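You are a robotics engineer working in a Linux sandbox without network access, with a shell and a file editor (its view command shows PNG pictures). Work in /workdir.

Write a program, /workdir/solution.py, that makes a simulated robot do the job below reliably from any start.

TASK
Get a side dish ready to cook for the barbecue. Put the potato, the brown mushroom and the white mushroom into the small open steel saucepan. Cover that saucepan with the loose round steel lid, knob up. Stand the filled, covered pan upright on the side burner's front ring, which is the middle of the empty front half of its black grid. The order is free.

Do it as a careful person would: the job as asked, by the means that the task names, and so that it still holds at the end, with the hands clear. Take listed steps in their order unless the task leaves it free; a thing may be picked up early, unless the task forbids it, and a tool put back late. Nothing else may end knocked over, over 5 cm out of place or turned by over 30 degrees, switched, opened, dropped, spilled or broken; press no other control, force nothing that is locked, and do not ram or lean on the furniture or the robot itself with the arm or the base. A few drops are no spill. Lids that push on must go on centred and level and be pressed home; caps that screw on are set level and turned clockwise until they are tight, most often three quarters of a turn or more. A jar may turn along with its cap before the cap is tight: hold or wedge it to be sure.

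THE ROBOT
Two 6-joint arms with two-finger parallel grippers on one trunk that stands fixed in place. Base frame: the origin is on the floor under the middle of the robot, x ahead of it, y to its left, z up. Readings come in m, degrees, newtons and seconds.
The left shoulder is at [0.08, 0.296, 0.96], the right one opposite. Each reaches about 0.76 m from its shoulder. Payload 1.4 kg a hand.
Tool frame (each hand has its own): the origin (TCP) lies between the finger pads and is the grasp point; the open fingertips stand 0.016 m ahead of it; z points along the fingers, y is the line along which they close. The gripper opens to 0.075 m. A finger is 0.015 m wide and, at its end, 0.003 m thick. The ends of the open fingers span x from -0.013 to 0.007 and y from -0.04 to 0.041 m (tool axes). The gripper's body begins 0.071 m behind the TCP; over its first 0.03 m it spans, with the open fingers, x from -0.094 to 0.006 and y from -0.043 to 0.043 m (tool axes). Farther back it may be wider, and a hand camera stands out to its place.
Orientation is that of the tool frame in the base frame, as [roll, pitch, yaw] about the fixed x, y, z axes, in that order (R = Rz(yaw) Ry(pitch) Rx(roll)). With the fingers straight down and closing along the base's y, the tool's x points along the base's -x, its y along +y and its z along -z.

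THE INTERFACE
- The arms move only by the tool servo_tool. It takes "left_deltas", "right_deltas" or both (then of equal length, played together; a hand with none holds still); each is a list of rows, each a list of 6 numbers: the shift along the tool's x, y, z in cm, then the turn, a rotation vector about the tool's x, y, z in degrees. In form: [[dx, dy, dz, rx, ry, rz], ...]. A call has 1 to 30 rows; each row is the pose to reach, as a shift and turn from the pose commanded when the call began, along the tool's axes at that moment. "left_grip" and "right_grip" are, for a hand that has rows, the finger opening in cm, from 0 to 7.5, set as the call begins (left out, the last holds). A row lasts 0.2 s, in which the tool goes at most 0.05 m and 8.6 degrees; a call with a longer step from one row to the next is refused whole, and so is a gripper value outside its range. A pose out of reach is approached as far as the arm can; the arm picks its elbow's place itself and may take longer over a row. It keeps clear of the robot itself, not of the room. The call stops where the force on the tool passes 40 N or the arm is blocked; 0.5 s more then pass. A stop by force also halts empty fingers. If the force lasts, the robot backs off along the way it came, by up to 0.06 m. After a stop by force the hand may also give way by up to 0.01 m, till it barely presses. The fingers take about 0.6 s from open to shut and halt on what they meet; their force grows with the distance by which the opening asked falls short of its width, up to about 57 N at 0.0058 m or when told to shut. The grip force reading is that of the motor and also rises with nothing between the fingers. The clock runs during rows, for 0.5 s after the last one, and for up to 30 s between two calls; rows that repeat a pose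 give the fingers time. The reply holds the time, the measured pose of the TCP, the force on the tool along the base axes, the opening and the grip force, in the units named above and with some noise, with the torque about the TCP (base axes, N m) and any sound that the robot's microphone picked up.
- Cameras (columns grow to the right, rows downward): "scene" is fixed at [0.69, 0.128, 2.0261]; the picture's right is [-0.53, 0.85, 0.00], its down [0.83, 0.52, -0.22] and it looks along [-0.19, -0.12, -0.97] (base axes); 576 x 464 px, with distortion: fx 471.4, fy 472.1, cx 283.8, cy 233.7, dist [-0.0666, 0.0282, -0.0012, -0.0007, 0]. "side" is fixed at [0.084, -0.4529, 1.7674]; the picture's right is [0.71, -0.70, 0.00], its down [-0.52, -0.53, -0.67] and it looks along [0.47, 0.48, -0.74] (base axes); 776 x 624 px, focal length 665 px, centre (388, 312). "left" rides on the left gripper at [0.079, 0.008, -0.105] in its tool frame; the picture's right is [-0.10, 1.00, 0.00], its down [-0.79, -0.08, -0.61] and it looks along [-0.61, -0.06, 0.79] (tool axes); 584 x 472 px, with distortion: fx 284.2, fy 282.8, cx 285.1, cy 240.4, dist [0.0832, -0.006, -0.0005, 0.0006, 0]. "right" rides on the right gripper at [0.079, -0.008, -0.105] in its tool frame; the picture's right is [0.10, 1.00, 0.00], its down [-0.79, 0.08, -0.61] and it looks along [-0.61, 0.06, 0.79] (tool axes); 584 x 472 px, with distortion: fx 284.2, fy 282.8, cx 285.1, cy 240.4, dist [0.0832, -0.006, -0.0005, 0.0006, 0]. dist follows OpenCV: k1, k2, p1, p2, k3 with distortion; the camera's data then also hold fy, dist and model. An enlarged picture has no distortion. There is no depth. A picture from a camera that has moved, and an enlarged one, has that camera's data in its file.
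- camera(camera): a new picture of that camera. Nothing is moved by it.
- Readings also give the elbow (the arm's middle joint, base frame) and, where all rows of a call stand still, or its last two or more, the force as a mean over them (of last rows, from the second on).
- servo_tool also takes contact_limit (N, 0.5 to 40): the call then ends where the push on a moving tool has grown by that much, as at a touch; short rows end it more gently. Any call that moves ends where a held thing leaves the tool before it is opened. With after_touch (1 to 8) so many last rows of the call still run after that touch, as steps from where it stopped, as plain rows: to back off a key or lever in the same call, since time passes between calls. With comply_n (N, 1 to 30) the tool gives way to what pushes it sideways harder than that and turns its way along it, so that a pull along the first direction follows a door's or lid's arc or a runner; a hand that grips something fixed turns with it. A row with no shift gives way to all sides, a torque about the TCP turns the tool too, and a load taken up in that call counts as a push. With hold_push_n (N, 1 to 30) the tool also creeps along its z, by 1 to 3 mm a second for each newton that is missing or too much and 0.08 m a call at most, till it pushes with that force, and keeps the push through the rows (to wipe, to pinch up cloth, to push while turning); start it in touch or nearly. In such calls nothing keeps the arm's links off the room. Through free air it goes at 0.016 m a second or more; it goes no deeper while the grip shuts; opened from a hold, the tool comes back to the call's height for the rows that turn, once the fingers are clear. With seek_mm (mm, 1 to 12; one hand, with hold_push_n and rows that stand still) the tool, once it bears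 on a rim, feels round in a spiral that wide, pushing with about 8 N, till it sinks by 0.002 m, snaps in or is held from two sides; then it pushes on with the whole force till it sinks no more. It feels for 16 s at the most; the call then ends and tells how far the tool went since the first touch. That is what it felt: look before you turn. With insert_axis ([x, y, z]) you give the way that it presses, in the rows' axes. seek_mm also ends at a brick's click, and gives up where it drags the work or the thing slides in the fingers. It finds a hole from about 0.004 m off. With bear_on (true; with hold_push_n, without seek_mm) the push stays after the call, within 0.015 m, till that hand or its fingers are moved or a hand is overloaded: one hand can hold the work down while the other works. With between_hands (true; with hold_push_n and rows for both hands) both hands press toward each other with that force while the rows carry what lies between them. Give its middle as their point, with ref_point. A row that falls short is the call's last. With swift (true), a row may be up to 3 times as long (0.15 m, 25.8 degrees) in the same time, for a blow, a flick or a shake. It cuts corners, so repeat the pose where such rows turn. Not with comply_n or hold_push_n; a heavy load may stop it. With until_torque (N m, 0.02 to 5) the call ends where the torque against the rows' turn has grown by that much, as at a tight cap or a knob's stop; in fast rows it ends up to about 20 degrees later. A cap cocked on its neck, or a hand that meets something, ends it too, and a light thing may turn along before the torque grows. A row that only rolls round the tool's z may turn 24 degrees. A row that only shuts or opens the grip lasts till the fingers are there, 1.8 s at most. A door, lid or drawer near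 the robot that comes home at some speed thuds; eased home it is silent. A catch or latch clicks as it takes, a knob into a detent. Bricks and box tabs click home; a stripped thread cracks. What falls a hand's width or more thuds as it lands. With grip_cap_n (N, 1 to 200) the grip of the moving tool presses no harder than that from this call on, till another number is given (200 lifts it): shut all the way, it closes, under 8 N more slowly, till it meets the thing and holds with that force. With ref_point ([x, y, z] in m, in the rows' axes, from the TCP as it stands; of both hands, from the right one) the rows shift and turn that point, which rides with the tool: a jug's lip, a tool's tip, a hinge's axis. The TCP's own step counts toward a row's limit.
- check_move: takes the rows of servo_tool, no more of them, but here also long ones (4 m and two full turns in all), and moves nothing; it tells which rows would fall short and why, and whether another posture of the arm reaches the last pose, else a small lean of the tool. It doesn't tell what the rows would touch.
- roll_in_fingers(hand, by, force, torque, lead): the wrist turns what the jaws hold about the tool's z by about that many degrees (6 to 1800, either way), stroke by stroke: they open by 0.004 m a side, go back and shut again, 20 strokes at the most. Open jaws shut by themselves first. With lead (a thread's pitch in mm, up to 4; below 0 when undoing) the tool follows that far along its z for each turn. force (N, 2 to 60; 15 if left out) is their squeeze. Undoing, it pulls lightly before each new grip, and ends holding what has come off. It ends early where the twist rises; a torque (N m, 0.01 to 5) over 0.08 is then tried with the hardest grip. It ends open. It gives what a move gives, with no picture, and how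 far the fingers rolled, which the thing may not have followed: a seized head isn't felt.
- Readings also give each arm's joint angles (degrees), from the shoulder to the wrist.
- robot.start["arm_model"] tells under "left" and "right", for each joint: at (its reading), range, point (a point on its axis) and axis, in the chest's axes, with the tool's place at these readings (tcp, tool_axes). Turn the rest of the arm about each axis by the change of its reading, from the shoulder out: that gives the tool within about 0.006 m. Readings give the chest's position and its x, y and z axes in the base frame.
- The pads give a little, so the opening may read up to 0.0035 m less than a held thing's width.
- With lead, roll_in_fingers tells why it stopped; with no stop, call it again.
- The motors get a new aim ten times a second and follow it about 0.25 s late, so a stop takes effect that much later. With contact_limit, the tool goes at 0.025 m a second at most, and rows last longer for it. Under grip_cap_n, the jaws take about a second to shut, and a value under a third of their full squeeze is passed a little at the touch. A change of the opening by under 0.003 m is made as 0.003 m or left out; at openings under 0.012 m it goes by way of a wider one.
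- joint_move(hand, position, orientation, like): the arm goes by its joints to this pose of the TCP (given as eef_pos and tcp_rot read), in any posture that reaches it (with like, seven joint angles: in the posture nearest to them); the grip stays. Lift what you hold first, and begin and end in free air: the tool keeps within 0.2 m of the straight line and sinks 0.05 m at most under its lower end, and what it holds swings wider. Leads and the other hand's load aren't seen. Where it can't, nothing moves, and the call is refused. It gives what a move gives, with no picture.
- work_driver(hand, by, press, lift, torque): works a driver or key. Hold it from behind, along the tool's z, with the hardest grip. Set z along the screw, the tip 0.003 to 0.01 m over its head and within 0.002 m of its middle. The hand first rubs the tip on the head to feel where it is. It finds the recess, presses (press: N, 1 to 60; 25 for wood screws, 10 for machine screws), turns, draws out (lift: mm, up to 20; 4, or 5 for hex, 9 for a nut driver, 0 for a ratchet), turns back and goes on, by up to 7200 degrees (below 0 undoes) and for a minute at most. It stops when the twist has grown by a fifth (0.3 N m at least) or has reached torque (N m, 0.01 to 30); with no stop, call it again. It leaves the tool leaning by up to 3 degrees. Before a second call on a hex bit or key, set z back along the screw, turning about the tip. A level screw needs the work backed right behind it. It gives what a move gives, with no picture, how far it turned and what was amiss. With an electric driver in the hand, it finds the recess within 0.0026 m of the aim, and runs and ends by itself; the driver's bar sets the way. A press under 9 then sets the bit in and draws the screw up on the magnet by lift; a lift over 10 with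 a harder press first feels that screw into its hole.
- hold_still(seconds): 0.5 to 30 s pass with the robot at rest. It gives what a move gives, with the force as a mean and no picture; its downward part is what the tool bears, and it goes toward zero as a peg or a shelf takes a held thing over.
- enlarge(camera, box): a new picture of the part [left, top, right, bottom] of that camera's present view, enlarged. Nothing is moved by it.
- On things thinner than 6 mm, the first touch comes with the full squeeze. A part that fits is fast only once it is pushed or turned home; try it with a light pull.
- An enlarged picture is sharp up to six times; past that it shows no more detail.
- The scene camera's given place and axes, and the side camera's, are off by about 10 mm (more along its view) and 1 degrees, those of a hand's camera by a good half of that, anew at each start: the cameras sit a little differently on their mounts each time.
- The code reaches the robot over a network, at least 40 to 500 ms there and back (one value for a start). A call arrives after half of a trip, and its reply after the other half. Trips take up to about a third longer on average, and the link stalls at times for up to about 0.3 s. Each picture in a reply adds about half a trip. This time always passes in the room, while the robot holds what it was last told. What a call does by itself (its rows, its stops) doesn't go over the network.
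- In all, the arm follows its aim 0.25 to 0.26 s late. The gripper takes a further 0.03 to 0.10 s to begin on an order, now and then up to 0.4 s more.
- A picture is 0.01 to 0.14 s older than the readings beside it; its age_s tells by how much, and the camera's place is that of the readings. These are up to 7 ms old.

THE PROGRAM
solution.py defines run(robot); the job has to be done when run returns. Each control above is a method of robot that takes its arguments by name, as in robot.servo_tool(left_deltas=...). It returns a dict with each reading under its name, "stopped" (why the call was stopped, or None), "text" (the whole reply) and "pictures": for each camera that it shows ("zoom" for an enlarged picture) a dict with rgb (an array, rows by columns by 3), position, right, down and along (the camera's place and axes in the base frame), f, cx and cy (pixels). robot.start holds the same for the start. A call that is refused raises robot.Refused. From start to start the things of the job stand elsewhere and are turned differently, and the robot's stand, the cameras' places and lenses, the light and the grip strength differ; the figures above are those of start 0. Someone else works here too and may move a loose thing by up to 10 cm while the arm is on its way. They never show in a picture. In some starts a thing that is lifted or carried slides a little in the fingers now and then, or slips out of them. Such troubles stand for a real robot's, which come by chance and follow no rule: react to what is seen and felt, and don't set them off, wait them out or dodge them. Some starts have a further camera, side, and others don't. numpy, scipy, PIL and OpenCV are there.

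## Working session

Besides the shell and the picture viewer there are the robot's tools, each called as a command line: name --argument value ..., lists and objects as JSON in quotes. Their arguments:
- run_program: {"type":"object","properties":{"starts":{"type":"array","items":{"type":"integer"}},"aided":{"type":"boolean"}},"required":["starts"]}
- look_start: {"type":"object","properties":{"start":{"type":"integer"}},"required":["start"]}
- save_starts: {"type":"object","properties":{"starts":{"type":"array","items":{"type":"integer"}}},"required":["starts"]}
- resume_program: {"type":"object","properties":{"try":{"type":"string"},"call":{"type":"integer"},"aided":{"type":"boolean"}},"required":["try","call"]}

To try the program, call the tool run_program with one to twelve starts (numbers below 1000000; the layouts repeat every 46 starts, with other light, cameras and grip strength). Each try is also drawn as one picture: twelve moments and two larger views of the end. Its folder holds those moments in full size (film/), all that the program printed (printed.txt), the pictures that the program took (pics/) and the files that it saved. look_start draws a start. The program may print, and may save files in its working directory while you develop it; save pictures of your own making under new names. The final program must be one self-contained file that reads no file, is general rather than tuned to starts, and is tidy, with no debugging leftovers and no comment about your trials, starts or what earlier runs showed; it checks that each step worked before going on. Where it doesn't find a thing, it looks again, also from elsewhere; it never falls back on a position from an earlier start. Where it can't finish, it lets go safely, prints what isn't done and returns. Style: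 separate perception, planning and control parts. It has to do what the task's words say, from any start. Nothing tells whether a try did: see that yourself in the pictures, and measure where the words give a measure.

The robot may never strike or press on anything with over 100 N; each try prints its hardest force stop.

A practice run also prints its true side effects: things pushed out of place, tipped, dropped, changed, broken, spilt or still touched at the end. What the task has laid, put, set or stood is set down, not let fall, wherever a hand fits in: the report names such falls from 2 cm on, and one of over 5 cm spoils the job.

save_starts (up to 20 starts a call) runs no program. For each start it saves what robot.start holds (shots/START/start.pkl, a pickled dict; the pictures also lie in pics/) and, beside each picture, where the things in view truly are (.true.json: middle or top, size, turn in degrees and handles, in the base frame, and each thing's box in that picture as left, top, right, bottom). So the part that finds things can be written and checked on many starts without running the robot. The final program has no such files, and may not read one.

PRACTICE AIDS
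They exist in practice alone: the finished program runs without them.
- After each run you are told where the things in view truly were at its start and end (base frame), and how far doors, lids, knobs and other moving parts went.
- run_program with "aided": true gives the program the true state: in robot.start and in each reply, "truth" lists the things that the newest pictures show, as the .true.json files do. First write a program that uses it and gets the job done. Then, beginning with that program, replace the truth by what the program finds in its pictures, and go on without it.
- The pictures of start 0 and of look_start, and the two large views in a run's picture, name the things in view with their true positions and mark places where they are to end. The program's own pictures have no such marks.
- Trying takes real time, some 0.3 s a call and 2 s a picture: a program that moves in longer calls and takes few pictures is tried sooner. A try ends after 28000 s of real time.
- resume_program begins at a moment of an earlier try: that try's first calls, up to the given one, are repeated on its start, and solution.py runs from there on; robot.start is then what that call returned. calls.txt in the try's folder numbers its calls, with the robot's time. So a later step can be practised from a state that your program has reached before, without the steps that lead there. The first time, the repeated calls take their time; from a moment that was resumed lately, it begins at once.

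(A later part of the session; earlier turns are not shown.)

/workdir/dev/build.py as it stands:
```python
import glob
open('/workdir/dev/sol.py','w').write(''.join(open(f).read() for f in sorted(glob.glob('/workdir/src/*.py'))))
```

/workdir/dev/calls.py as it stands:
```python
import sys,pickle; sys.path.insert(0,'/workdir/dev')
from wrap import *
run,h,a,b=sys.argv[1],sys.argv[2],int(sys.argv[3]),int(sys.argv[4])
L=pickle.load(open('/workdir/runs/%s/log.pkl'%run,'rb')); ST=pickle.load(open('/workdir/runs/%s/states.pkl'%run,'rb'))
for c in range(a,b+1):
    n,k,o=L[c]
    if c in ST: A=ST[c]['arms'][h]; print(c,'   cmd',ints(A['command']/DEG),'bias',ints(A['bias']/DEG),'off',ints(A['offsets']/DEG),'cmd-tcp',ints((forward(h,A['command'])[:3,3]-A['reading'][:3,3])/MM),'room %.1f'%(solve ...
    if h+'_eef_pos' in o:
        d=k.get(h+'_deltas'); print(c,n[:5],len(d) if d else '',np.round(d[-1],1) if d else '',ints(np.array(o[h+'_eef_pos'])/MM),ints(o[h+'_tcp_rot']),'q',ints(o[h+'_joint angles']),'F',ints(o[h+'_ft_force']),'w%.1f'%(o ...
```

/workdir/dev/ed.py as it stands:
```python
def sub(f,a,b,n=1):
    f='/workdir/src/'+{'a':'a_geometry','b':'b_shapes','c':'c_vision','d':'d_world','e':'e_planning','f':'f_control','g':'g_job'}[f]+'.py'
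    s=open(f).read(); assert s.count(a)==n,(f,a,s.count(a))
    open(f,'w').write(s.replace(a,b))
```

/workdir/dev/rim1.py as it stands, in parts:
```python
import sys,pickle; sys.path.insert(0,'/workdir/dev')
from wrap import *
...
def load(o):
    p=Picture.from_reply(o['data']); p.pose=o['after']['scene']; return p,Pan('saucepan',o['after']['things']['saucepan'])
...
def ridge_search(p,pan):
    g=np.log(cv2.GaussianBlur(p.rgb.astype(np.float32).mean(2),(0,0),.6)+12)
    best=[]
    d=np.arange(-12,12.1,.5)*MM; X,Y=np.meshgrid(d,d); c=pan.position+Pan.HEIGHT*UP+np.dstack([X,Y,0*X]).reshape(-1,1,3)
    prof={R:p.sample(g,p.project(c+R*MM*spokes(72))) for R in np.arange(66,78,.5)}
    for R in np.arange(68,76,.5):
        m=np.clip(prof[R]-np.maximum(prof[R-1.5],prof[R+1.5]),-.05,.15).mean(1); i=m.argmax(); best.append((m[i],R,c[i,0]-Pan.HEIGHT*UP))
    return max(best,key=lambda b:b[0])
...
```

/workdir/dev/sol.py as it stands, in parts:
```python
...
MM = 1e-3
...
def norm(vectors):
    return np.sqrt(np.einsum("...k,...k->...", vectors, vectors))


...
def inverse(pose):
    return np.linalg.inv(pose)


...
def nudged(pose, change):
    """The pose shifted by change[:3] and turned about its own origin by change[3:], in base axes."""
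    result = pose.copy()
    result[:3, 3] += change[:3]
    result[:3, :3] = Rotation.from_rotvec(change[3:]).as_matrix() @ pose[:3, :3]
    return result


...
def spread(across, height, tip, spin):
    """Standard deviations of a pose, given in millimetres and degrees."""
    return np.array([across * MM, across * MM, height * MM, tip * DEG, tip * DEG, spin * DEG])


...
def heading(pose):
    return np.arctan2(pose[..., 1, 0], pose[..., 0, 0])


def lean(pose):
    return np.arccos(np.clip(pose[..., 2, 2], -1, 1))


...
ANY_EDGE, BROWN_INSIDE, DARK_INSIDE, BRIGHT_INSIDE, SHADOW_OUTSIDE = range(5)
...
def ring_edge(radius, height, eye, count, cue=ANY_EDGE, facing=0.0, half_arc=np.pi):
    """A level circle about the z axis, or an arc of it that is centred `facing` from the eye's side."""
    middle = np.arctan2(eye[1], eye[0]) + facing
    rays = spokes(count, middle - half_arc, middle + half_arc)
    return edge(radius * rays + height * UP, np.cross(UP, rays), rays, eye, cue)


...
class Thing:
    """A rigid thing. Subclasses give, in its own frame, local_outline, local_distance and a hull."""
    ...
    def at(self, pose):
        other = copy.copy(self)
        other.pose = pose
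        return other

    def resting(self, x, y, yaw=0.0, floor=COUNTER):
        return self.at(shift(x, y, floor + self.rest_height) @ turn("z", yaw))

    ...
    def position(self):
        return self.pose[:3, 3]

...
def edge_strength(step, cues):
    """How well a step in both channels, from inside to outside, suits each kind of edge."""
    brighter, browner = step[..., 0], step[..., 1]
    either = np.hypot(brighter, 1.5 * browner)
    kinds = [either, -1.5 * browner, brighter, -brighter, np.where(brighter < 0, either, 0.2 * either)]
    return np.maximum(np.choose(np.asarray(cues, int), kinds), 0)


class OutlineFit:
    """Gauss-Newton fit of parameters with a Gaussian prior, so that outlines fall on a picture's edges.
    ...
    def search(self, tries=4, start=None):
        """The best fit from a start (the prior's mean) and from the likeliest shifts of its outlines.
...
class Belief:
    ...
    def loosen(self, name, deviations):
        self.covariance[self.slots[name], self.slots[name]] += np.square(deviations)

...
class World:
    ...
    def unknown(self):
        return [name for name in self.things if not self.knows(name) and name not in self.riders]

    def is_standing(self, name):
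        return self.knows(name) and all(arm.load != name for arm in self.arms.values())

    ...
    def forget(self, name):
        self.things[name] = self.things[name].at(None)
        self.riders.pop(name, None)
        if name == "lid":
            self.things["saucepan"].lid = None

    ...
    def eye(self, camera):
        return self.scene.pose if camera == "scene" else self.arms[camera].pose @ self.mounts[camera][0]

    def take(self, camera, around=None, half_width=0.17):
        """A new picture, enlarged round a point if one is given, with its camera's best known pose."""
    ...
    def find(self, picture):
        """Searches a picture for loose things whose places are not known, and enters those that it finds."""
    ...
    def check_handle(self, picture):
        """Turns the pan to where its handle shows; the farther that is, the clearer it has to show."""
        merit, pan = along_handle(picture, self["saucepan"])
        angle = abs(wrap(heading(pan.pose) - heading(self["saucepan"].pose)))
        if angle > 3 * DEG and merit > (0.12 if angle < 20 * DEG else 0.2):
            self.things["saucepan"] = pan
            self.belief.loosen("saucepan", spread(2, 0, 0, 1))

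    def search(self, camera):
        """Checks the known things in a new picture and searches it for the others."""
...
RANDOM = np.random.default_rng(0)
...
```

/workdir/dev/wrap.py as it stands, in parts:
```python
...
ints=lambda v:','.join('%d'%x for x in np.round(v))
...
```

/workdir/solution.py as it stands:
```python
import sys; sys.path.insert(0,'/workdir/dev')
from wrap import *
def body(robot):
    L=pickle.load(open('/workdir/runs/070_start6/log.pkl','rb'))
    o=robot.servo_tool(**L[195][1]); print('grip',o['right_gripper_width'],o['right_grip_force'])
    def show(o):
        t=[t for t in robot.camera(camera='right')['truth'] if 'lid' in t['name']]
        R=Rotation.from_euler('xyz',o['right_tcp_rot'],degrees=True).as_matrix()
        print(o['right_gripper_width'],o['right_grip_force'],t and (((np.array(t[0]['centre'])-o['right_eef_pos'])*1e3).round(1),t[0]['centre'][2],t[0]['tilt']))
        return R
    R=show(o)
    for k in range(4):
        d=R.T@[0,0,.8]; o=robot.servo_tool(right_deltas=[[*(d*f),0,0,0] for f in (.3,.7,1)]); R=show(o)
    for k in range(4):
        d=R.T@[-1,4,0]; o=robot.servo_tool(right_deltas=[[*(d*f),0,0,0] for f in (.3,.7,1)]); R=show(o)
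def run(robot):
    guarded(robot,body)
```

View /tmp/v.png

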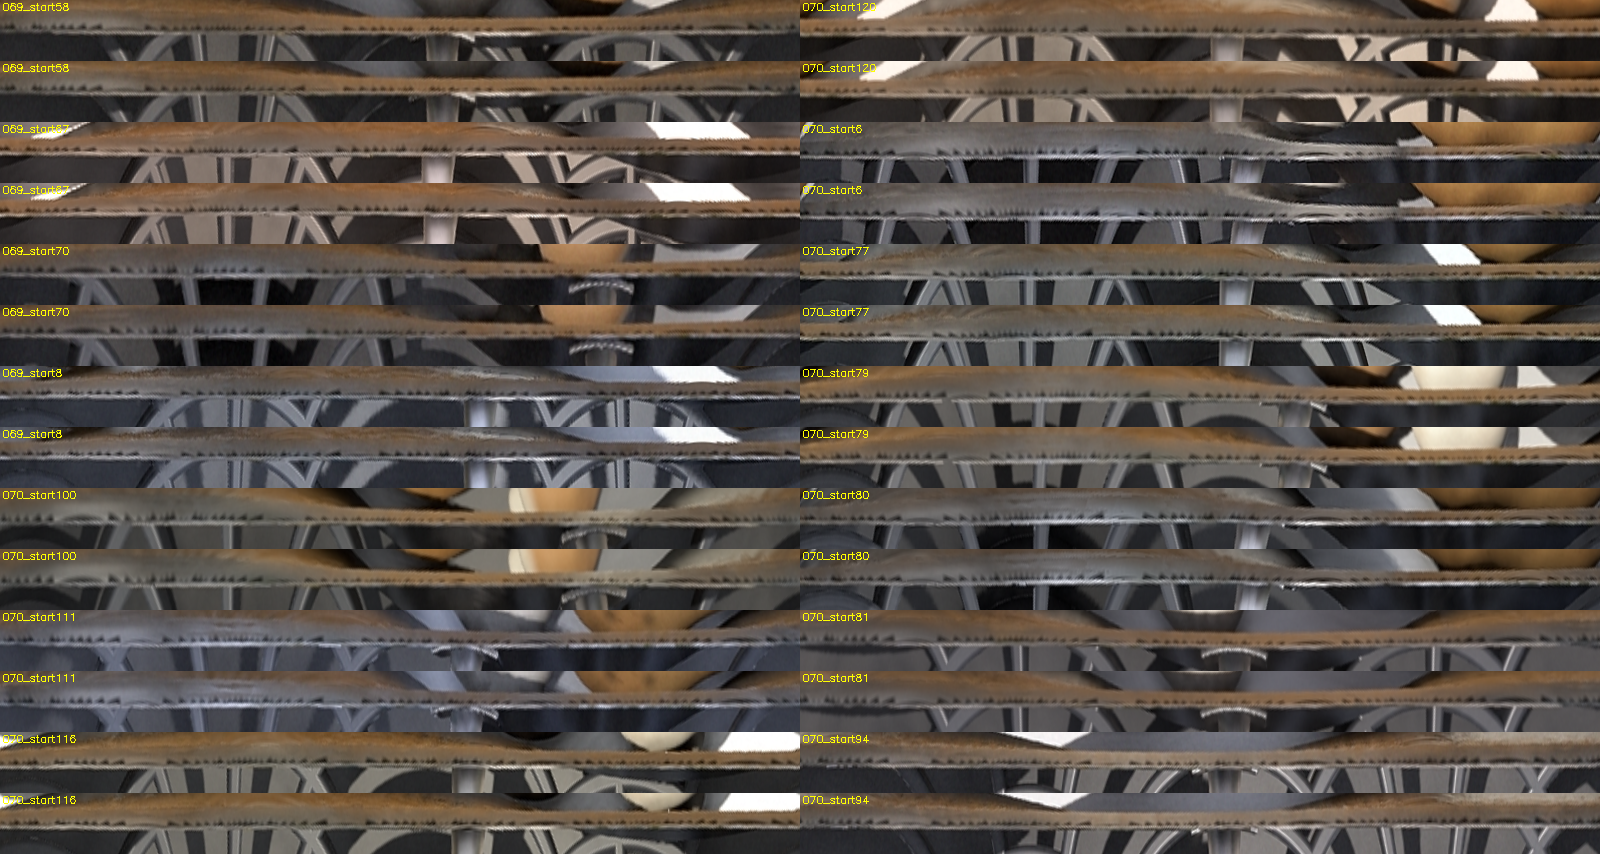

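```bash
cd /workdir && cp dev/sol.py dev/sol_v073.py && cp -r src /tmp/src_073 && PYTHONPATH=dev python3 - <<'EOF'
from ed import sub
sub('b','ANY_EDGE, BROWN_INSIDE, DARK_INSIDE, BRIGHT_INSIDE, SHADOW_OUTSIDE = range(5)','ANY_EDGE, BROWN_INSIDE, DARK_INSIDE, BRIGHT_INSIDE, SHADOW_OUTSIDE, BRIGHT_LINE = range(6)')
sub('b','''    stays_level, soft_width = False, None
''','''    stays_level, magnified, soft_width = False, False, None
''')
sub('b','''        if self.lid is None and eye[2] < self.HEIGHT + 0.05 * norm(eye[:2]):''','''        if self.lid is None and self.magnified:
            return ring_edge(self.GLEAM, self.HEIGHT, eye, 72, BRIGHT_LINE)
        if self.lid is None and eye[2] < self.HEIGHT + 0.05 * norm(eye[:2]):''')
sub('b','RIM, WALL, BORE, HEIGHT, FLOOR = np.array([72, 69, 67, 86, 3]) * MM','RIM, GLEAM, WALL, BORE, HEIGHT, FLOOR = np.array([72, 73, 69, 67, 86, 3]) * MM')
sub('b','''        top = self.DOME - (self.DOME - 2 * self.LIP) * np.minimum(radius / self.RIM, 1) ** 2
''','''        """The dome counts as flattened, so that the fingers may come close to it and hold the knob deep."""
        top = np.minimum(self.DOME - (self.DOME - 2 * self.LIP) * np.minimum(radius / self.RIM, 1) ** 2, 13 * MM)
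''')
sub('b','''        radius, height = norm(points[..., :2]), points[..., 2]
        """The dome counts as flattened, so that the fingers may come close to it and hold the knob deep."""
''','''        """The dome counts as flattened, so that the fingers may come close to it and hold the knob deep."""
        radius, height = norm(points[..., :2]), points[..., 2]
''')
sub('c','''        strength = edge_strength(profile[:, 4:] - profile[:, :-4], cues[:, None])
''','''        steps = profile[:, 4:] - profile[:, :-4]
        rises = np.pad(steps[..., 0], ((0, 0), (2, 2)))
        ridges = np.maximum(np.minimum(rises[:, :-4], -rises[:, 4:]), 0)
        strength = np.where(cues[:, None] == BRIGHT_LINE, ridges, edge_strength(steps, cues[:, None]))
''')
sub('c','np.where(brighter < 0, either, 0.2 * either)]','np.where(brighter < 0, either, 0.2 * either), either]')
sub('c','''        for thing in placed:
            rows =''','''        for thing in placed:
            thing.magnified = self.picture.focal[0] > 1000
            rows =''')
EOF
python3 dev/build.py; cat > dev/rim2.py <<'EOF'
import sys,pickle; sys.path.insert(0,'/workdir/dev')
from rim1 import *
import sol
for o in S:
    if o['covered']: continue
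    p,pan=load(o); m,R,c=ridge_search(p,pan); eye=inverse(p.pose); out=[]
    for t in range(4):
        start=pan.at(nudged(pan.pose,np.r_[(t>0)*RANDOM.normal(0,4*MM,2),0,0,0,0]))
        f=OutlineFit(p,[start],lambda ch:[eye@nudged(start.pose,ch)],np.diag(spread(5,.5,.2,2)**2)).search()
        out.append('%d(%s)'%(f.support[0]*100,ints((nudged(start.pose,f.parameters)[:2,3]-c[:2])/MM)))
    print(o['run'].replace('start',''),o['k'],'G' if o['grid'] else '-',*out)
EOF
python3 dev/rim2.py | paste - - 
```

```text
054_11 10 - 59(0,0) 59(0,0) 59(0,0) 58(1,0)	054_11 185 - 58(0,0) 59(0,0) 59(0,0) 59(0,0)
054_13 10 - 73(0,0) 73(0,0) 73(0,0) 73(0,0)	054_13 197 - 69(0,0) 69(0,0) 69(0,0) 70(0,0)
054_2 10 - 63(1,0) 63(1,0) 63(0,0) 63(1,0)	054_2 161 - 65(0,0) 64(0,0) 65(0,0) 65(0,0)
054_25 10 - 59(-1,0) 61(0,-1) 59(-1,0) 59(-1,0)	054_25 202 - 59(-1,-1) 58(-1,-1) 57(-1,-1) 59(-1,-1)
054_26 10 - 59(0,0) 58(0,0) 58(0,0) 59(0,0)	054_26 162 - 52(0,0) 52(0,0) 52(0,0) 53(0,0)
054_32 8 - 78(0,0) 78(0,0) 78(0,0) 78(0,0)	054_32 143 - 74(0,0) 74(0,0) 74(0,0) 74(0,0)
054_34 10 - 52(-1,0) 52(-1,0) 52(0,0) 53(-1,0)	054_34 213 - 60(0,0) 60(0,0) 59(0,0) 60(0,0)
054_6 9 - 58(-1,1) 57(0,0) 56(0,1) 58(0,1)	054_6 158 - 58(-1,1) 58(-1,0) 58(-1,0) 58(-1,1)
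055_11 10 - 60(0,0) 59(0,0) 60(0,0) 60(0,0)	055_11 151 - 57(1,1) 57(1,1) 57(1,1) 57(1,1)
055_13 10 - 73(0,0) 74(0,0) 73(0,0) 73(0,0)	055_13 175 - 64(0,1) 64(0,1) 64(0,1) 64(0,0)
055_14 10 - 71(0,0) 65(0,0) 70(0,0) 65(0,0)	055_14 181 - 65(0,0) 66(0,0) 66(0,0) 65(0,0)
055_19 10 - 57(0,0) 56(-1,0) 55(0,0) 56(0,0)	055_19 182 - 55(0,0) 54(0,1) 55(0,0) 54(0,0)
055_25 10 - 59(-1,0) 58(-1,0) 59(-1,-1) 59(-1,0)	055_25 213 - 60(0,0) 59(0,0) 58(0,0) 60(0,0)
055_26 10 - 59(0,0) 59(0,0) 58(0,0) 59(0,0)	055_26 175 - 57(0,0) 56(0,0) 57(0,0) 57(0,0)
055_3 10 - 67(0,0) 67(0,0) 67(0,0) 67(0,0)	055_3 234 - 70(0,0) 70(0,0) 70(0,0) 70(0,0)
055_5 10 - 64(1,0) 64(1,-1) 64(1,0) 64(0,0)	055_5 148 - 71(1,-2) 71(1,-2) 71(1,-2) 71(1,-2)
057_58 14 - 17(-6,10) 15(-9,19) 16(-7,9) 18(-8,11)	057_58 281 - 16(-14,-4) 19(-15,-4) 15(-19,-9) 13(2,-6)
057_61 10 - 55(0,0) 57(0,0) 55(0,0) 56(0,0)	057_61 153 - 63(1,2) 63(1,2) 62(1,2) 62(1,2)
057_62 9 - 63(0,0) 63(0,0) 63(1,0) 62(0,0)	057_62 158 - 50(4,2) 52(2,1) 48(5,5) 53(2,0)
057_63 10 - 67(1,0) 67(1,0) 67(1,0) 67(1,0)	057_63 149 - 67(1,0) 67(1,0) 67(1,0) 67(1,0)
057_64 10 - 76(0,-1) 75(0,-1) 76(0,-1) 76(0,-1)	057_64 163 - 79(1,1) 79(1,1) 79(1,1) 79(1,1)
057_66 9 - 76(0,0) 75(0,-1) 76(0,0) 76(0,0)	057_66 146 - 77(0,0) 77(0,0) 77(0,0) 77(0,0)
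057_67 10 - 69(0,0) 68(0,0) 69(0,0) 69(0,0)	057_67 183 - 68(0,0) 68(0,0) 68(0,0) 67(0,0)
057_70 10 - 67(0,0) 67(0,0) 67(1,0) 67(0,0)	057_70 167 - 61(1,0) 60(1,1) 60(1,0) 60(1,0)
057_73 9 - 86(0,0) 86(0,0) 86(0,0) 85(0,0)	057_73 149 - 83(0,0) 83(0,0) 84(0,0) 83(0,0)
057_74 9 - 63(1,-1) 63(1,0) 63(1,0) 64(1,0)	057_74 173 - 67(0,0) 66(0,0) 67(0,0) 66(0,0)
057_75 10 - 86(0,0) 86(0,0) 86(0,0) 86(0,0)	057_75 149 - 76(0,0) 77(0,0) 77(0,0) 77(0,0)
057_76 10 - 70(0,0) 70(0,0) 69(0,0) 70(0,0)	057_76 146 - 68(0,0) 68(0,0) 68(0,0) 68(0,0)
062_67 4 - 70(0,0) 70(0,0) 69(0,0) 70(0,0)	062_67 195 - 50(0,-1) 49(0,-1) 50(-1,-1) 49(-1,-1)
069_58 9 - 56(1,-1) 56(1,-1) 55(1,-1) 59(1,-1)	069_58 143 - 58(0,0) 59(0,0) 58(0,0) 61(0,0)
069_58 180 G 50(0,0) 51(0,0) 51(0,0) 51(0,0)	069_58 221 G 47(3,1) 47(2,1) 48(3,1) 49(3,1)
069_67 10 - 68(0,0) 69(0,0) 68(0,0) 68(0,0)	069_67 142 - 64(0,0) 64(0,0) 64(0,0) 64(0,0)
069_67 179 G 60(0,1) 60(0,1) 60(0,1) 60(-1,1)	069_67 240 G 55(-1,0) 55(-1,0) 56(0,0) 55(0,0)
069_70 10 - 67(0,0) 67(1,0) 67(0,0) 67(1,0)	069_70 154 - 60(0,0) 60(0,0) 60(0,0) 61(1,0)
069_70 189 G 53(0,0) 53(0,0) 53(0,0) 49(0,-1)	069_70 246 G 55(-1,-1) 55(-1,-1) 49(-1,-1) 55(-1,-1)
069_8 10 - 62(0,0) 61(0,0) 62(0,0) 62(0,0)	069_8 153 - 62(0,0) 62(1,0) 62(1,0) 62(0,0)
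069_8 191 G 62(0,0) 61(0,0) 61(0,0) 62(0,0)	069_8 236 G 60(0,0) 60(0,0) 60(0,0) 61(0,0)
070_100 10 - 55(-1,-1) 55(0,-1) 55(-1,-1) 55(-1,-1)	070_100 165 - 54(1,0) 55(1,0) 54(1,0) 54(1,0)
070_100 205 G 51(2,0) 51(2,0) 50(2,0) 50(2,0)	070_100 253 G 51(2,0) 51(2,1) 51(2,0) 51(2,0)
070_111 10 - 71(0,0) 70(0,0) 71(0,0) 71(0,0)	070_111 192 - 59(0,0) 59(0,0) 59(1,0) 59(0,0)
070_111 234 G 69(0,0) 69(0,0) 69(0,0) 69(0,0)	070_111 305 G 67(1,0) 67(1,0) 67(1,0) 67(1,0)
070_116 10 - 60(0,0) 60(0,0) 60(0,1) 60(0,0)	070_116 149 - 58(2,0) 58(2,0) 58(2,0) 58(2,0)
070_116 190 G 64(0,0) 64(0,0) 64(0,0) 64(0,0)	070_116 255 G 59(-1,1) 59(-1,1) 59(-1,1) 59(-1,1)
070_120 9 - 60(1,0) 60(1,-1) 60(1,0) 60(1,0)	070_120 148 - 59(0,0) 59(0,0) 59(0,0) 59(0,0)
070_120 187 G 52(0,-1) 53(0,-1) 53(0,-1) 52(0,-1)	070_120 234 G 55(-1,0) 54(-1,0) 55(-1,0) 55(-1,0)
070_47 8 - 71(0,0) 71(0,-1) 71(0,-1) 71(0,0)	070_47 155 - 66(0,0) 66(0,0) 66(0,0) 65(0,0)
070_6 9 - 49(0,0) 50(-1,0) 49(-1,1) 49(0,0)	070_6 139 - 68(-3,0) 69(-3,-1) 68(-3,0) 68(-3,0)
070_6 180 G 56(1,0) 55(1,1) 55(1,1) 53(1,0)	070_6 305 G 51(2,0) 48(2,0) 52(2,0) 48(2,0)
070_77 9 - 60(0,0) 60(1,0) 61(0,0) 61(0,0)	070_77 140 - 55(0,0) 54(0,0) 54(0,0) 54(0,0)
070_77 183 G 62(0,1) 62(0,0) 61(-1,0) 62(0,1)	070_77 233 G 58(-1,2) 60(-1,2) 59(-1,2) 57(-1,2)
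070_78 8 - 68(0,0) 68(0,0) 68(0,0) 68(0,0)	070_78 150 - 64(1,0) 64(1,0) 64(1,0) 64(1,0)
070_79 10 - 80(0,0) 80(0,0) 80(0,0) 80(0,0)	070_79 159 - 72(0,0) 72(0,0) 72(0,0) 72(0,0)
070_79 200 G 51(0,0) 51(0,0) 51(0,0) 51(0,0)	070_79 248 G 50(0,0) 50(0,0) 50(0,0) 50(0,0)
070_80 10 - 71(0,0) 71(0,0) 71(0,0) 71(0,0)	070_80 185 - 71(0,0) 71(0,0) 71(0,0) 71(0,0)
070_80 230 G 80(0,0) 80(0,0) 81(0,0) 81(0,0)	070_80 297 G 69(-1,2) 69(-1,2) 69(-1,2) 69(-1,1)
070_81 10 - 64(1,0) 64(1,0) 63(1,0) 63(1,0)	070_81 139 - 60(0,0) 60(0,0) 60(0,0) 60(0,0)
070_81 177 G 46(0,0) 44(0,0) 46(0,0) 46(0,0)	070_81 253 G 42(2,1) 42(2,1) 42(2,1) 42(2,1)
070_94 26 - 70(0,0) 70(0,0) 70(0,0) 70(0,0)	070_94 158 - 64(2,0) 63(2,0) 64(2,0) 63(2,0)
070_94 200 G 54(0,0) 53(0,0) 53(0,0) 53(0,0)	070_94 250 G 52(2,0) 52(2,0) 52(2,0) 51(2,0)
```

```bash
cd /workdir && python3 - <<'EOF'
import sys; sys.path.insert(0,'dev')
from rim1 import *
for o in S:
    P=o['after']['things']['saucepan']; G=o['after']['things']['side burner']
    if lean(P)>.7*DEG: print(o['run'],o['k'],o['grid'],o['covered'],'lean %.1f z %.1f grid lean %.1f z %.1f'%(lean(P)/DEG,P[2,3]/MM,lean(G)/DEG,G[2,3]/MM))
EOF
```

```text
054_start26 302 False True lean 1.8 z 920.2 grid lean 0.4 z 947.6
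054_start6 204 False True lean 1.3 z 920.6 grid lean 0.1 z 947.9
055_start11 151 False False lean 0.8 z 921.3 grid lean 0.1 z 947.9
055_start11 196 False True lean 0.9 z 921.7 grid lean 0.1 z 947.9
055_start19 182 False False lean 0.8 z 919.9 grid lean 0.1 z 948.0
055_start19 224 False True lean 0.9 z 920.2 grid lean 0.1 z 948.0
055_start26 227 False True lean 1.1 z 920.8 grid lean 0.3 z 947.6
055_start5 148 False False lean 1.9 z 924.3 grid lean 0.0 z 947.8
055_start5 197 False True lean 1.8 z 924.2 grid lean 0.0 z 947.7
057_start61 153 False False lean 1.4 z 925.3 grid lean 0.2 z 947.7
057_start61 207 False True lean 1.5 z 925.6 grid lean 0.2 z 947.7
057_start62 158 False False lean 2.9 z 918.0 grid lean 0.1 z 947.9
057_start62 202 False True lean 2.8 z 918.2 grid lean 0.1 z 947.9
057_start63 149 False False lean 0.9 z 923.0 grid lean 0.1 z 947.8
057_start63 189 False True lean 1.2 z 923.0 grid lean 0.1 z 947.8
057_start64 163 False False lean 1.4 z 922.4 grid lean 0.1 z 947.8
057_start64 208 False True lean 1.3 z 922.7 grid lean 0.2 z 947.8
057_start76 194 False True lean 0.8 z 922.3 grid lean 0.1 z 947.8
062_start67 195 False False lean 0.9 z 920.1 grid lean 0.3 z 947.5
069_start58 221 True False lean 1.9 z 957.8 grid lean 0.3 z 947.5
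069_start58 267 True True lean 3.3 z 956.8 grid lean 0.3 z 947.5
069_start67 240 True False lean 0.9 z 960.8 grid lean 0.4 z 947.5
069_start67 290 True True lean 0.8 z 957.3 grid lean 0.4 z 947.6
069_start70 298 True True lean 1.1 z 965.5 grid lean 0.3 z 948.2
070_start116 149 False False lean 1.1 z 922.2 grid lean 0.1 z 947.8
070_start116 255 True False lean 0.8 z 947.9 grid lean 0.3 z 947.7
070_start116 288 True True lean 1.1 z 948.1 grid lean 0.4 z 947.7
070_start116 320 True True lean 1.1 z 948.2 grid lean 0.4 z 947.7
070_start120 277 True True lean 0.7 z 947.8 grid lean 0.4 z 947.5
070_start6 139 False False lean 2.5 z 921.5 grid lean 0.1 z 947.9
070_start6 305 True False lean 1.5 z 947.4 grid lean 0.3 z 947.9
070_start6 347 True True lean 1.5 z 947.9 grid lean 0.3 z 947.9
070_start77 233 True False lean 1.9 z 948.1 grid lean 0.6 z 947.4
070_start77 282 True True lean 1.9 z 948.0 grid lean 0.6 z 947.4
070_start80 297 True False lean 1.6 z 948.1 grid lean 0.7 z 947.5
070_start80 344 True True lean 1.4 z 948.6 grid lean 0.7 z 947.5
070_start81 253 True False lean 1.7 z 949.4 grid lean 0.2 z 947.2
070_start81 293 True True lean 1.7 z 949.7 grid lean 0.2 z 947.2
070_start94 158 False False lean 1.7 z 922.7 grid lean 0.0 z 947.8
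070_start94 250 True False lean 1.5 z 949.4 grid lean 0.1 z 947.4
070_start94 290 True True lean 1.7 z 949.5 grid lean 0.1 z 947.4
```

```bash
cd /workdir && PYTHONPATH=dev python3 - <<'EOF'
from ed import sub
sub('c','ridges = np.maximum(np.minimum(rises[:, :-4], -rises[:, 4:]), 0)','ridges = 2 * np.maximum(np.minimum(rises[:, :-4], -rises[:, 4:]), 0)')
sub('b','''    FILLED_WEIGHT, weight_point, creep = 7.8, np.array([11, 0, 45]) * MM, Thing.creep * [1, 1, 1, 1, 2, 1]
''','''    FILLED_WEIGHT, weight_point = 7.8, np.array([11, 0, 45]) * MM
    unrest, creep = spread(4, 0.4, 0.1, 3), Thing.creep * [1, 1, 1, 1, 2, 1]
''')
sub('d','''        self.belief.loosen(name, spread(10, 3, 3, 10) if self.is_standing(name) else 5 * self[name].creep)
''','''        strayed = np.minimum(spread(10, 3, 3, 10), 3 * self[name].unrest)
        self.belief.loosen(name, strayed if self.is_standing(name) else 5 * self[name].creep)
''')
sub('d','''        picture, names = self.take("scene", self["saucepan"].position), list(self.things)
''','''        self.belief.loosen("saucepan", spread(0 if covered else 4, 0, 0, 0))
        picture, names = self.take("scene", self["saucepan"].position), list(self.things)
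''')
EOF
python3 dev/build.py; cat > dev/rim2.py <<'EOF'
import sys,pickle; sys.path.insert(0,'/workdir/dev')
from rim1 import *
import sol
R=[]
for o in S:
    if o['covered']: continue
    p,pan=load(o); pan=pan.resting(*pan.position[:2],heading(pan.pose),.948 if o['grid'] else .92); m,_,c=ridge_search(p,pan); eye=inverse(p.pose); out=[]
    for t in range(3):
        start=pan.at(nudged(pan.pose,np.r_[(t>0)*RANDOM.normal(0,4*MM,2),0,0,0,0]))
        f=OutlineFit(p,[start],lambda ch:[eye@nudged(start.pose,ch)],np.diag(spread(4.3,.5,.2,2)**2)).search()
        e=(nudged(start.pose,f.parameters)[:2,3]-c[:2])/MM; R.append((f.support[0],norm(e)))
        if norm(e)>1.5 or f.support[0]<.6: print(o['run'],o['k'],o['grid'],'%d(%s)'%(f.support[0]*100,ints(e)))
print(np.percentile(R,[3,10,50,90,97],axis=0).round(2))
EOF
python3 dev/rim2.py
```

```text
054_start25 10 False 66(-2,0)
054_start34 10 False 58(-1,0)
054_start34 10 False 58(0,-1)
054_start34 10 False 59(-1,0)
054_start6 9 False 58(0,0)
054_start6 9 False 59(0,1)
055_start19 10 False 64(2,0)
055_start25 10 False 67(-2,0)
055_start25 10 False 67(-2,0)
057_start58 14 False 23(-1,12)
057_start58 14 False 23(-1,13)
057_start58 14 False 20(-8,10)
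057_start58 281 False 17(-10,-12)
057_start58 281 False 18(-11,-13)
057_start58 281 False 21(-19,-5)
057_start62 158 False 59(1,0)
057_start62 158 False 59(2,0)
057_start74 9 False 66(1,-1)
069_start58 9 False 57(0,1)
069_start58 9 False 57(1,-1)
069_start58 180 True 56(0,0)
069_start58 180 True 56(0,0)
069_start58 180 True 56(0,0)
069_start58 221 True 56(0,0)
069_start58 221 True 56(0,0)
069_start58 221 True 56(0,0)
070_start100 10 False 59(-1,-1)
070_start100 10 False 59(-1,-1)
070_start100 165 False 59(0,0)
070_start100 165 False 59(1,0)
070_start100 165 False 57(0,-1)
070_start100 205 True 57(1,0)
070_start100 205 True 57(1,0)
070_start100 205 True 47(-1,-5)
070_start100 253 True 55(1,0)
070_start100 253 True 55(1,0)
070_start100 253 True 56(1,0)
070_start6 9 False 52(0,0)
070_start6 9 False 51(-1,0)
070_start6 9 False 52(0,0)
070_start79 200 True 58(0,0)
070_start79 200 True 57(1,0)
070_start79 200 True 58(0,0)
070_start79 248 True 58(0,0)
070_start79 248 True 58(0,0)
070_start79 248 True 58(0,0)
070_start81 177 True 53(0,0)
070_start81 177 True 52(0,0)
070_start81 177 True 53(0,0)
070_start81 253 True 50(0,0)
070_start81 253 True 51(-1,-1)
070_start81 253 True 49(0,0)
[[0.52 0.06]
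 [0.59 0.12]
 [0.7  0.31]
 [0.81 0.98]
 [0.87 1.55]]
```

```bash
cd /workdir && PYTHONPATH=dev python3 - <<'EOF'
from ed import sub
sub('b','np.array([72, 73, 69, 67, 86, 3])','np.array([72, 73.3, 69, 67, 86, 3])')
sub('c','thing.magnified = self.picture.focal[0] > 1000','thing.magnified = self.picture.magnified')
sub('c','''    DIRECTIONS = 24
''','''    DIRECTIONS, magnified = 24, False
''')
sub('d','''        picture.pose = self.eye(camera)
        for hand, arm in self.arms.items():
            for part''','''        picture.pose, picture.magnified = self.eye(camera), around is not None
        for hand, arm in self.arms.items():
            for part''')
sub('d','''            if self.is_standing("saucepan"):
                self.check_handle(picture)
''','''            if self.is_standing("saucepan"):
                self.check_handle(picture)
            elif "saucepan" in self.unknown() and self.is_standing("lid"):
                self.forget("lid")
''')
sub('d','''        """Checks the known things in a new picture and searches it for the others."""
''','''        """Checks the known things in a new picture and searches it for the others.

        A missing pan is sought together with its lid, since one can be taken for the other.
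        """
''')
sub('d','''            refuted = any(old.name''','''            refuted = sum(old.name''')
EOF
python3 dev/build.py; awk '$1>=238 && $1<=256' runs/070_start116/dbg.txt | grep -v -E "cand"; python3 dev/calls.py 070_start116 right 243 251
```

```text
238   settle -1,-1,-5,-1,0,0 -> -1,1,-1,0,0,0
239   look r S88/13(1,-1,0) L76/43(1,0,0) 
240   look s G66/114(0,0,0) S67/81(0,0,0) L98/16(0,0,0) 
240   replan 0.8
243   settle 1,1,-13,0,2,0 -> 0,0,1,0,0,0
244   look r S77/14(0,-1,-2) L75/43(0,-1,0) 
245   look s G66/115(0,0,0) S74/81(0,0,0) L99/16(0,0,0) 
245   replan 0.8
246   settle 0,-1,1,0,0,0 -> 0,-1,1,0,0,0
247   look r S88/14(0,0,0) L70/43(0,0,0) 
248   look s G66/115(0,0,0) S74/80(0,0,0) L98/16(0,0,0) 
248   settle 0,-1,1,0,0,-1 -> 0,-1,1,0,0,-1
248 LETGO L fall -1
249 REACH , 1.165]
250   fingers (np.float64(0.0464),) -> 0.0469
251   way 0.9
254   look s G76/129(0,0,0) S71/104(0,1,0) L79/86(-3,-1,0) 
255   look s G66/115(0,0,0) S74/82(-1,-1,0) L98/17(0,0,0) 
255 SURVEY est  pan 574,256,948 y-152 | L 17,-283,-28 | P 11,17,28 | B -28,-18,50 | W 24,-26,50 | ring 1,3,-1
255 SURVEY true pan 563,265,948 y-151 | M -29,-29,24 top61 t45 | M 20,-36,24 top59 t48 | P 4,19,30 top57 t0 | L 22,-287,-9 top11 t0 | ring 0,-3,0
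255 PLAN l L OnPan 1
255   row -16,53,0 -2,4 [ 0.42  0.02  0.   -6.05  0.    0.01]
256   fingers (np.float64(0.0504),) -> 0.0493
256   way 0.9
243 servo 3 [ 0.2  0.1  0.3  0.1  0.4 -0. ] 587,-21,964 -176,54,-162 q 31,38,0,72,18,105,8 F -5,-4,-2 w26.9 51.8 
244    cmd 31,38,70,17,-15,8 bias 0,1,-1,1,0,0 off -1,-1,2,-1,0,3 cmd-tcp 7,4,10 room 60.3
245    cmd 31,38,70,17,-15,8 bias 0,1,-1,1,0,0 off -1,-1,2,-1,0,4 cmd-tcp 7,4,10 room 60.3
246 servo 4 [ 0.7 -0.   0.5  0.1  0.8 -0. ] 588,-21,956 -176,53,-162 q 31,39,0,71,18,104,8 F -5,-5,-3 w26.9 52.2 
247    cmd 31,39,70,17,-15,8 bias 0,1,-1,1,0,0 off -1,-1,2,-1,0,4 cmd-tcp 7,3,10 room 60.6
248    cmd 31,39,70,17,-15,8 bias 0,1,-1,1,0,0 off -1,-1,1,-1,0,3 cmd-tcp 7,3,10 room 60.6
249 servo 1 [ 0.  0. -0.  0. -0.  0.] 584,-23,953 -175,52,-161 q 31,39,0,71,19,104,8 F 0,0,-1 w46.9 0.1 
250 joint   584,-23,953 -175,52,-161 q 31,39,0,71,19,104,8 F 1,-1,-1 w46.9 0.1 
251 servo 9 [-0.5  0.  -5.9 -0.1 -1.1  0.3] 543,-32,988 -176,52,-161 q 33,28,0,81,20,106,9 F 9,5,1 w46.9 0.1 
```

```bash
cd /workdir && python3 - <<'EOF'
import pickle
L=pickle.load(open('runs/070_start116/log.pkl','rb'))
print(L[249][1]); print(L[249][2]['text'])
import glob
for r in sorted(glob.glob('runs/0[5-9]*/log.pkl')):
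    L=pickle.load(open(r,'rb'))
    for i,(n,k,o) in enumerate(L):
        t=o.get('text','')
        if n=='servo_tool' and 'out of reach' in t:
            j=t.find('out of reach'); print(r[5:-8],i,len(k.get('left_deltas',k.get('right_deltas'))),repr(t[max(0,j-120):j+160]))
EOF
```

```text
{'grip_cap_n': 200.0, 'right_deltas': [[0.0, 2.7755575615628914e-15, -6.938893903907228e-15, 7.941921231152518e-16, -2.040315222080821e-15, 6.401725535460994e-16]], 'right_grip': 4.64}
clock: 566.7
left_eef_pos: [0.2644, 0.3029, 1.1064]
left_tcp_rot: [178.7, 23.9, 176.7]
left_ft_force: [-0.1, -0.1, 0.4]
left_mean force: [0.24, 0.21, -0.13]
left_wrist_torque: [-0.03, -0.04, 0.01]
left_gripper_width: 0.0493
left_grip_force: 0.0
left_joint angles: [-0.2, -19.1, 0.0, 90.6, 84.6, 89.9, -3.1]
left_elbow: [-0.0059, 0.2999, 1.2091]
right_eef_pos: [0.5841, -0.0227, 0.953]
right_tcp_rot: [-175.4, 51.9, -161.3]
right_ft_force: [0.4, 0.4, -0.8]
right_mean force: [0.13, 0.07, 0.15]
right_wrist_torque: [0.01, 0.01, 0.0]
right_gripper_width: 0.0469
right_grip_force: 0.1
right_joint angles: [31.3, 39.0, 0.0, 71.2, 19.2, 104.4, 8.0]
right_elbow: [0.2191, -0.203, 1.165]
right hand out of reach, approached as far as the arm can: row 1 (row 1: the arm can't take that pose from this posture; short by 0.0 m and 3.0 degrees)
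right joints allow a turn about the tool's z of: [110.0, -130.0]
chest position: [0.0002, -0.0, 0.9599]
chest axes: [[1.0, 0.0, 0.0], [0.0, 1.0, 0.0], [0.0, 0.0, 1.0]]
054_start25 247 1 "rce: 0.1\nright_joint angles: [35.2, 37.1, 0.0, 55.4, 36.0, 114.4, 19.2]\nright_elbow: [0.2072, -0.1971, 1.17]\nright hand out of reach, approached as far as the arm can: row 1 (row 1: the arm can't take that pose from this posture; short by 0.0 m and 4.0 degrees)\nright joints allow"
070_start116 249 1 "orce: 0.1\nright_joint angles: [31.3, 39.0, 0.0, 71.2, 19.2, 104.4, 8.0]\nright_elbow: [0.2191, -0.203, 1.165]\nright hand out of reach, approached as far as the arm can: row 1 (row 1: the arm can't take that pose from this posture; short by 0.0 m and 3.0 degrees)\nright joints allow"
```

```bash
cd /workdir && cat dev/stub.py && cp dev/stub.py solution.py
```

```text
import sys; sys.path.insert(0,'/workdir/dev')
from wrap import *
def run(robot): guarded(robot,sol.run)
```

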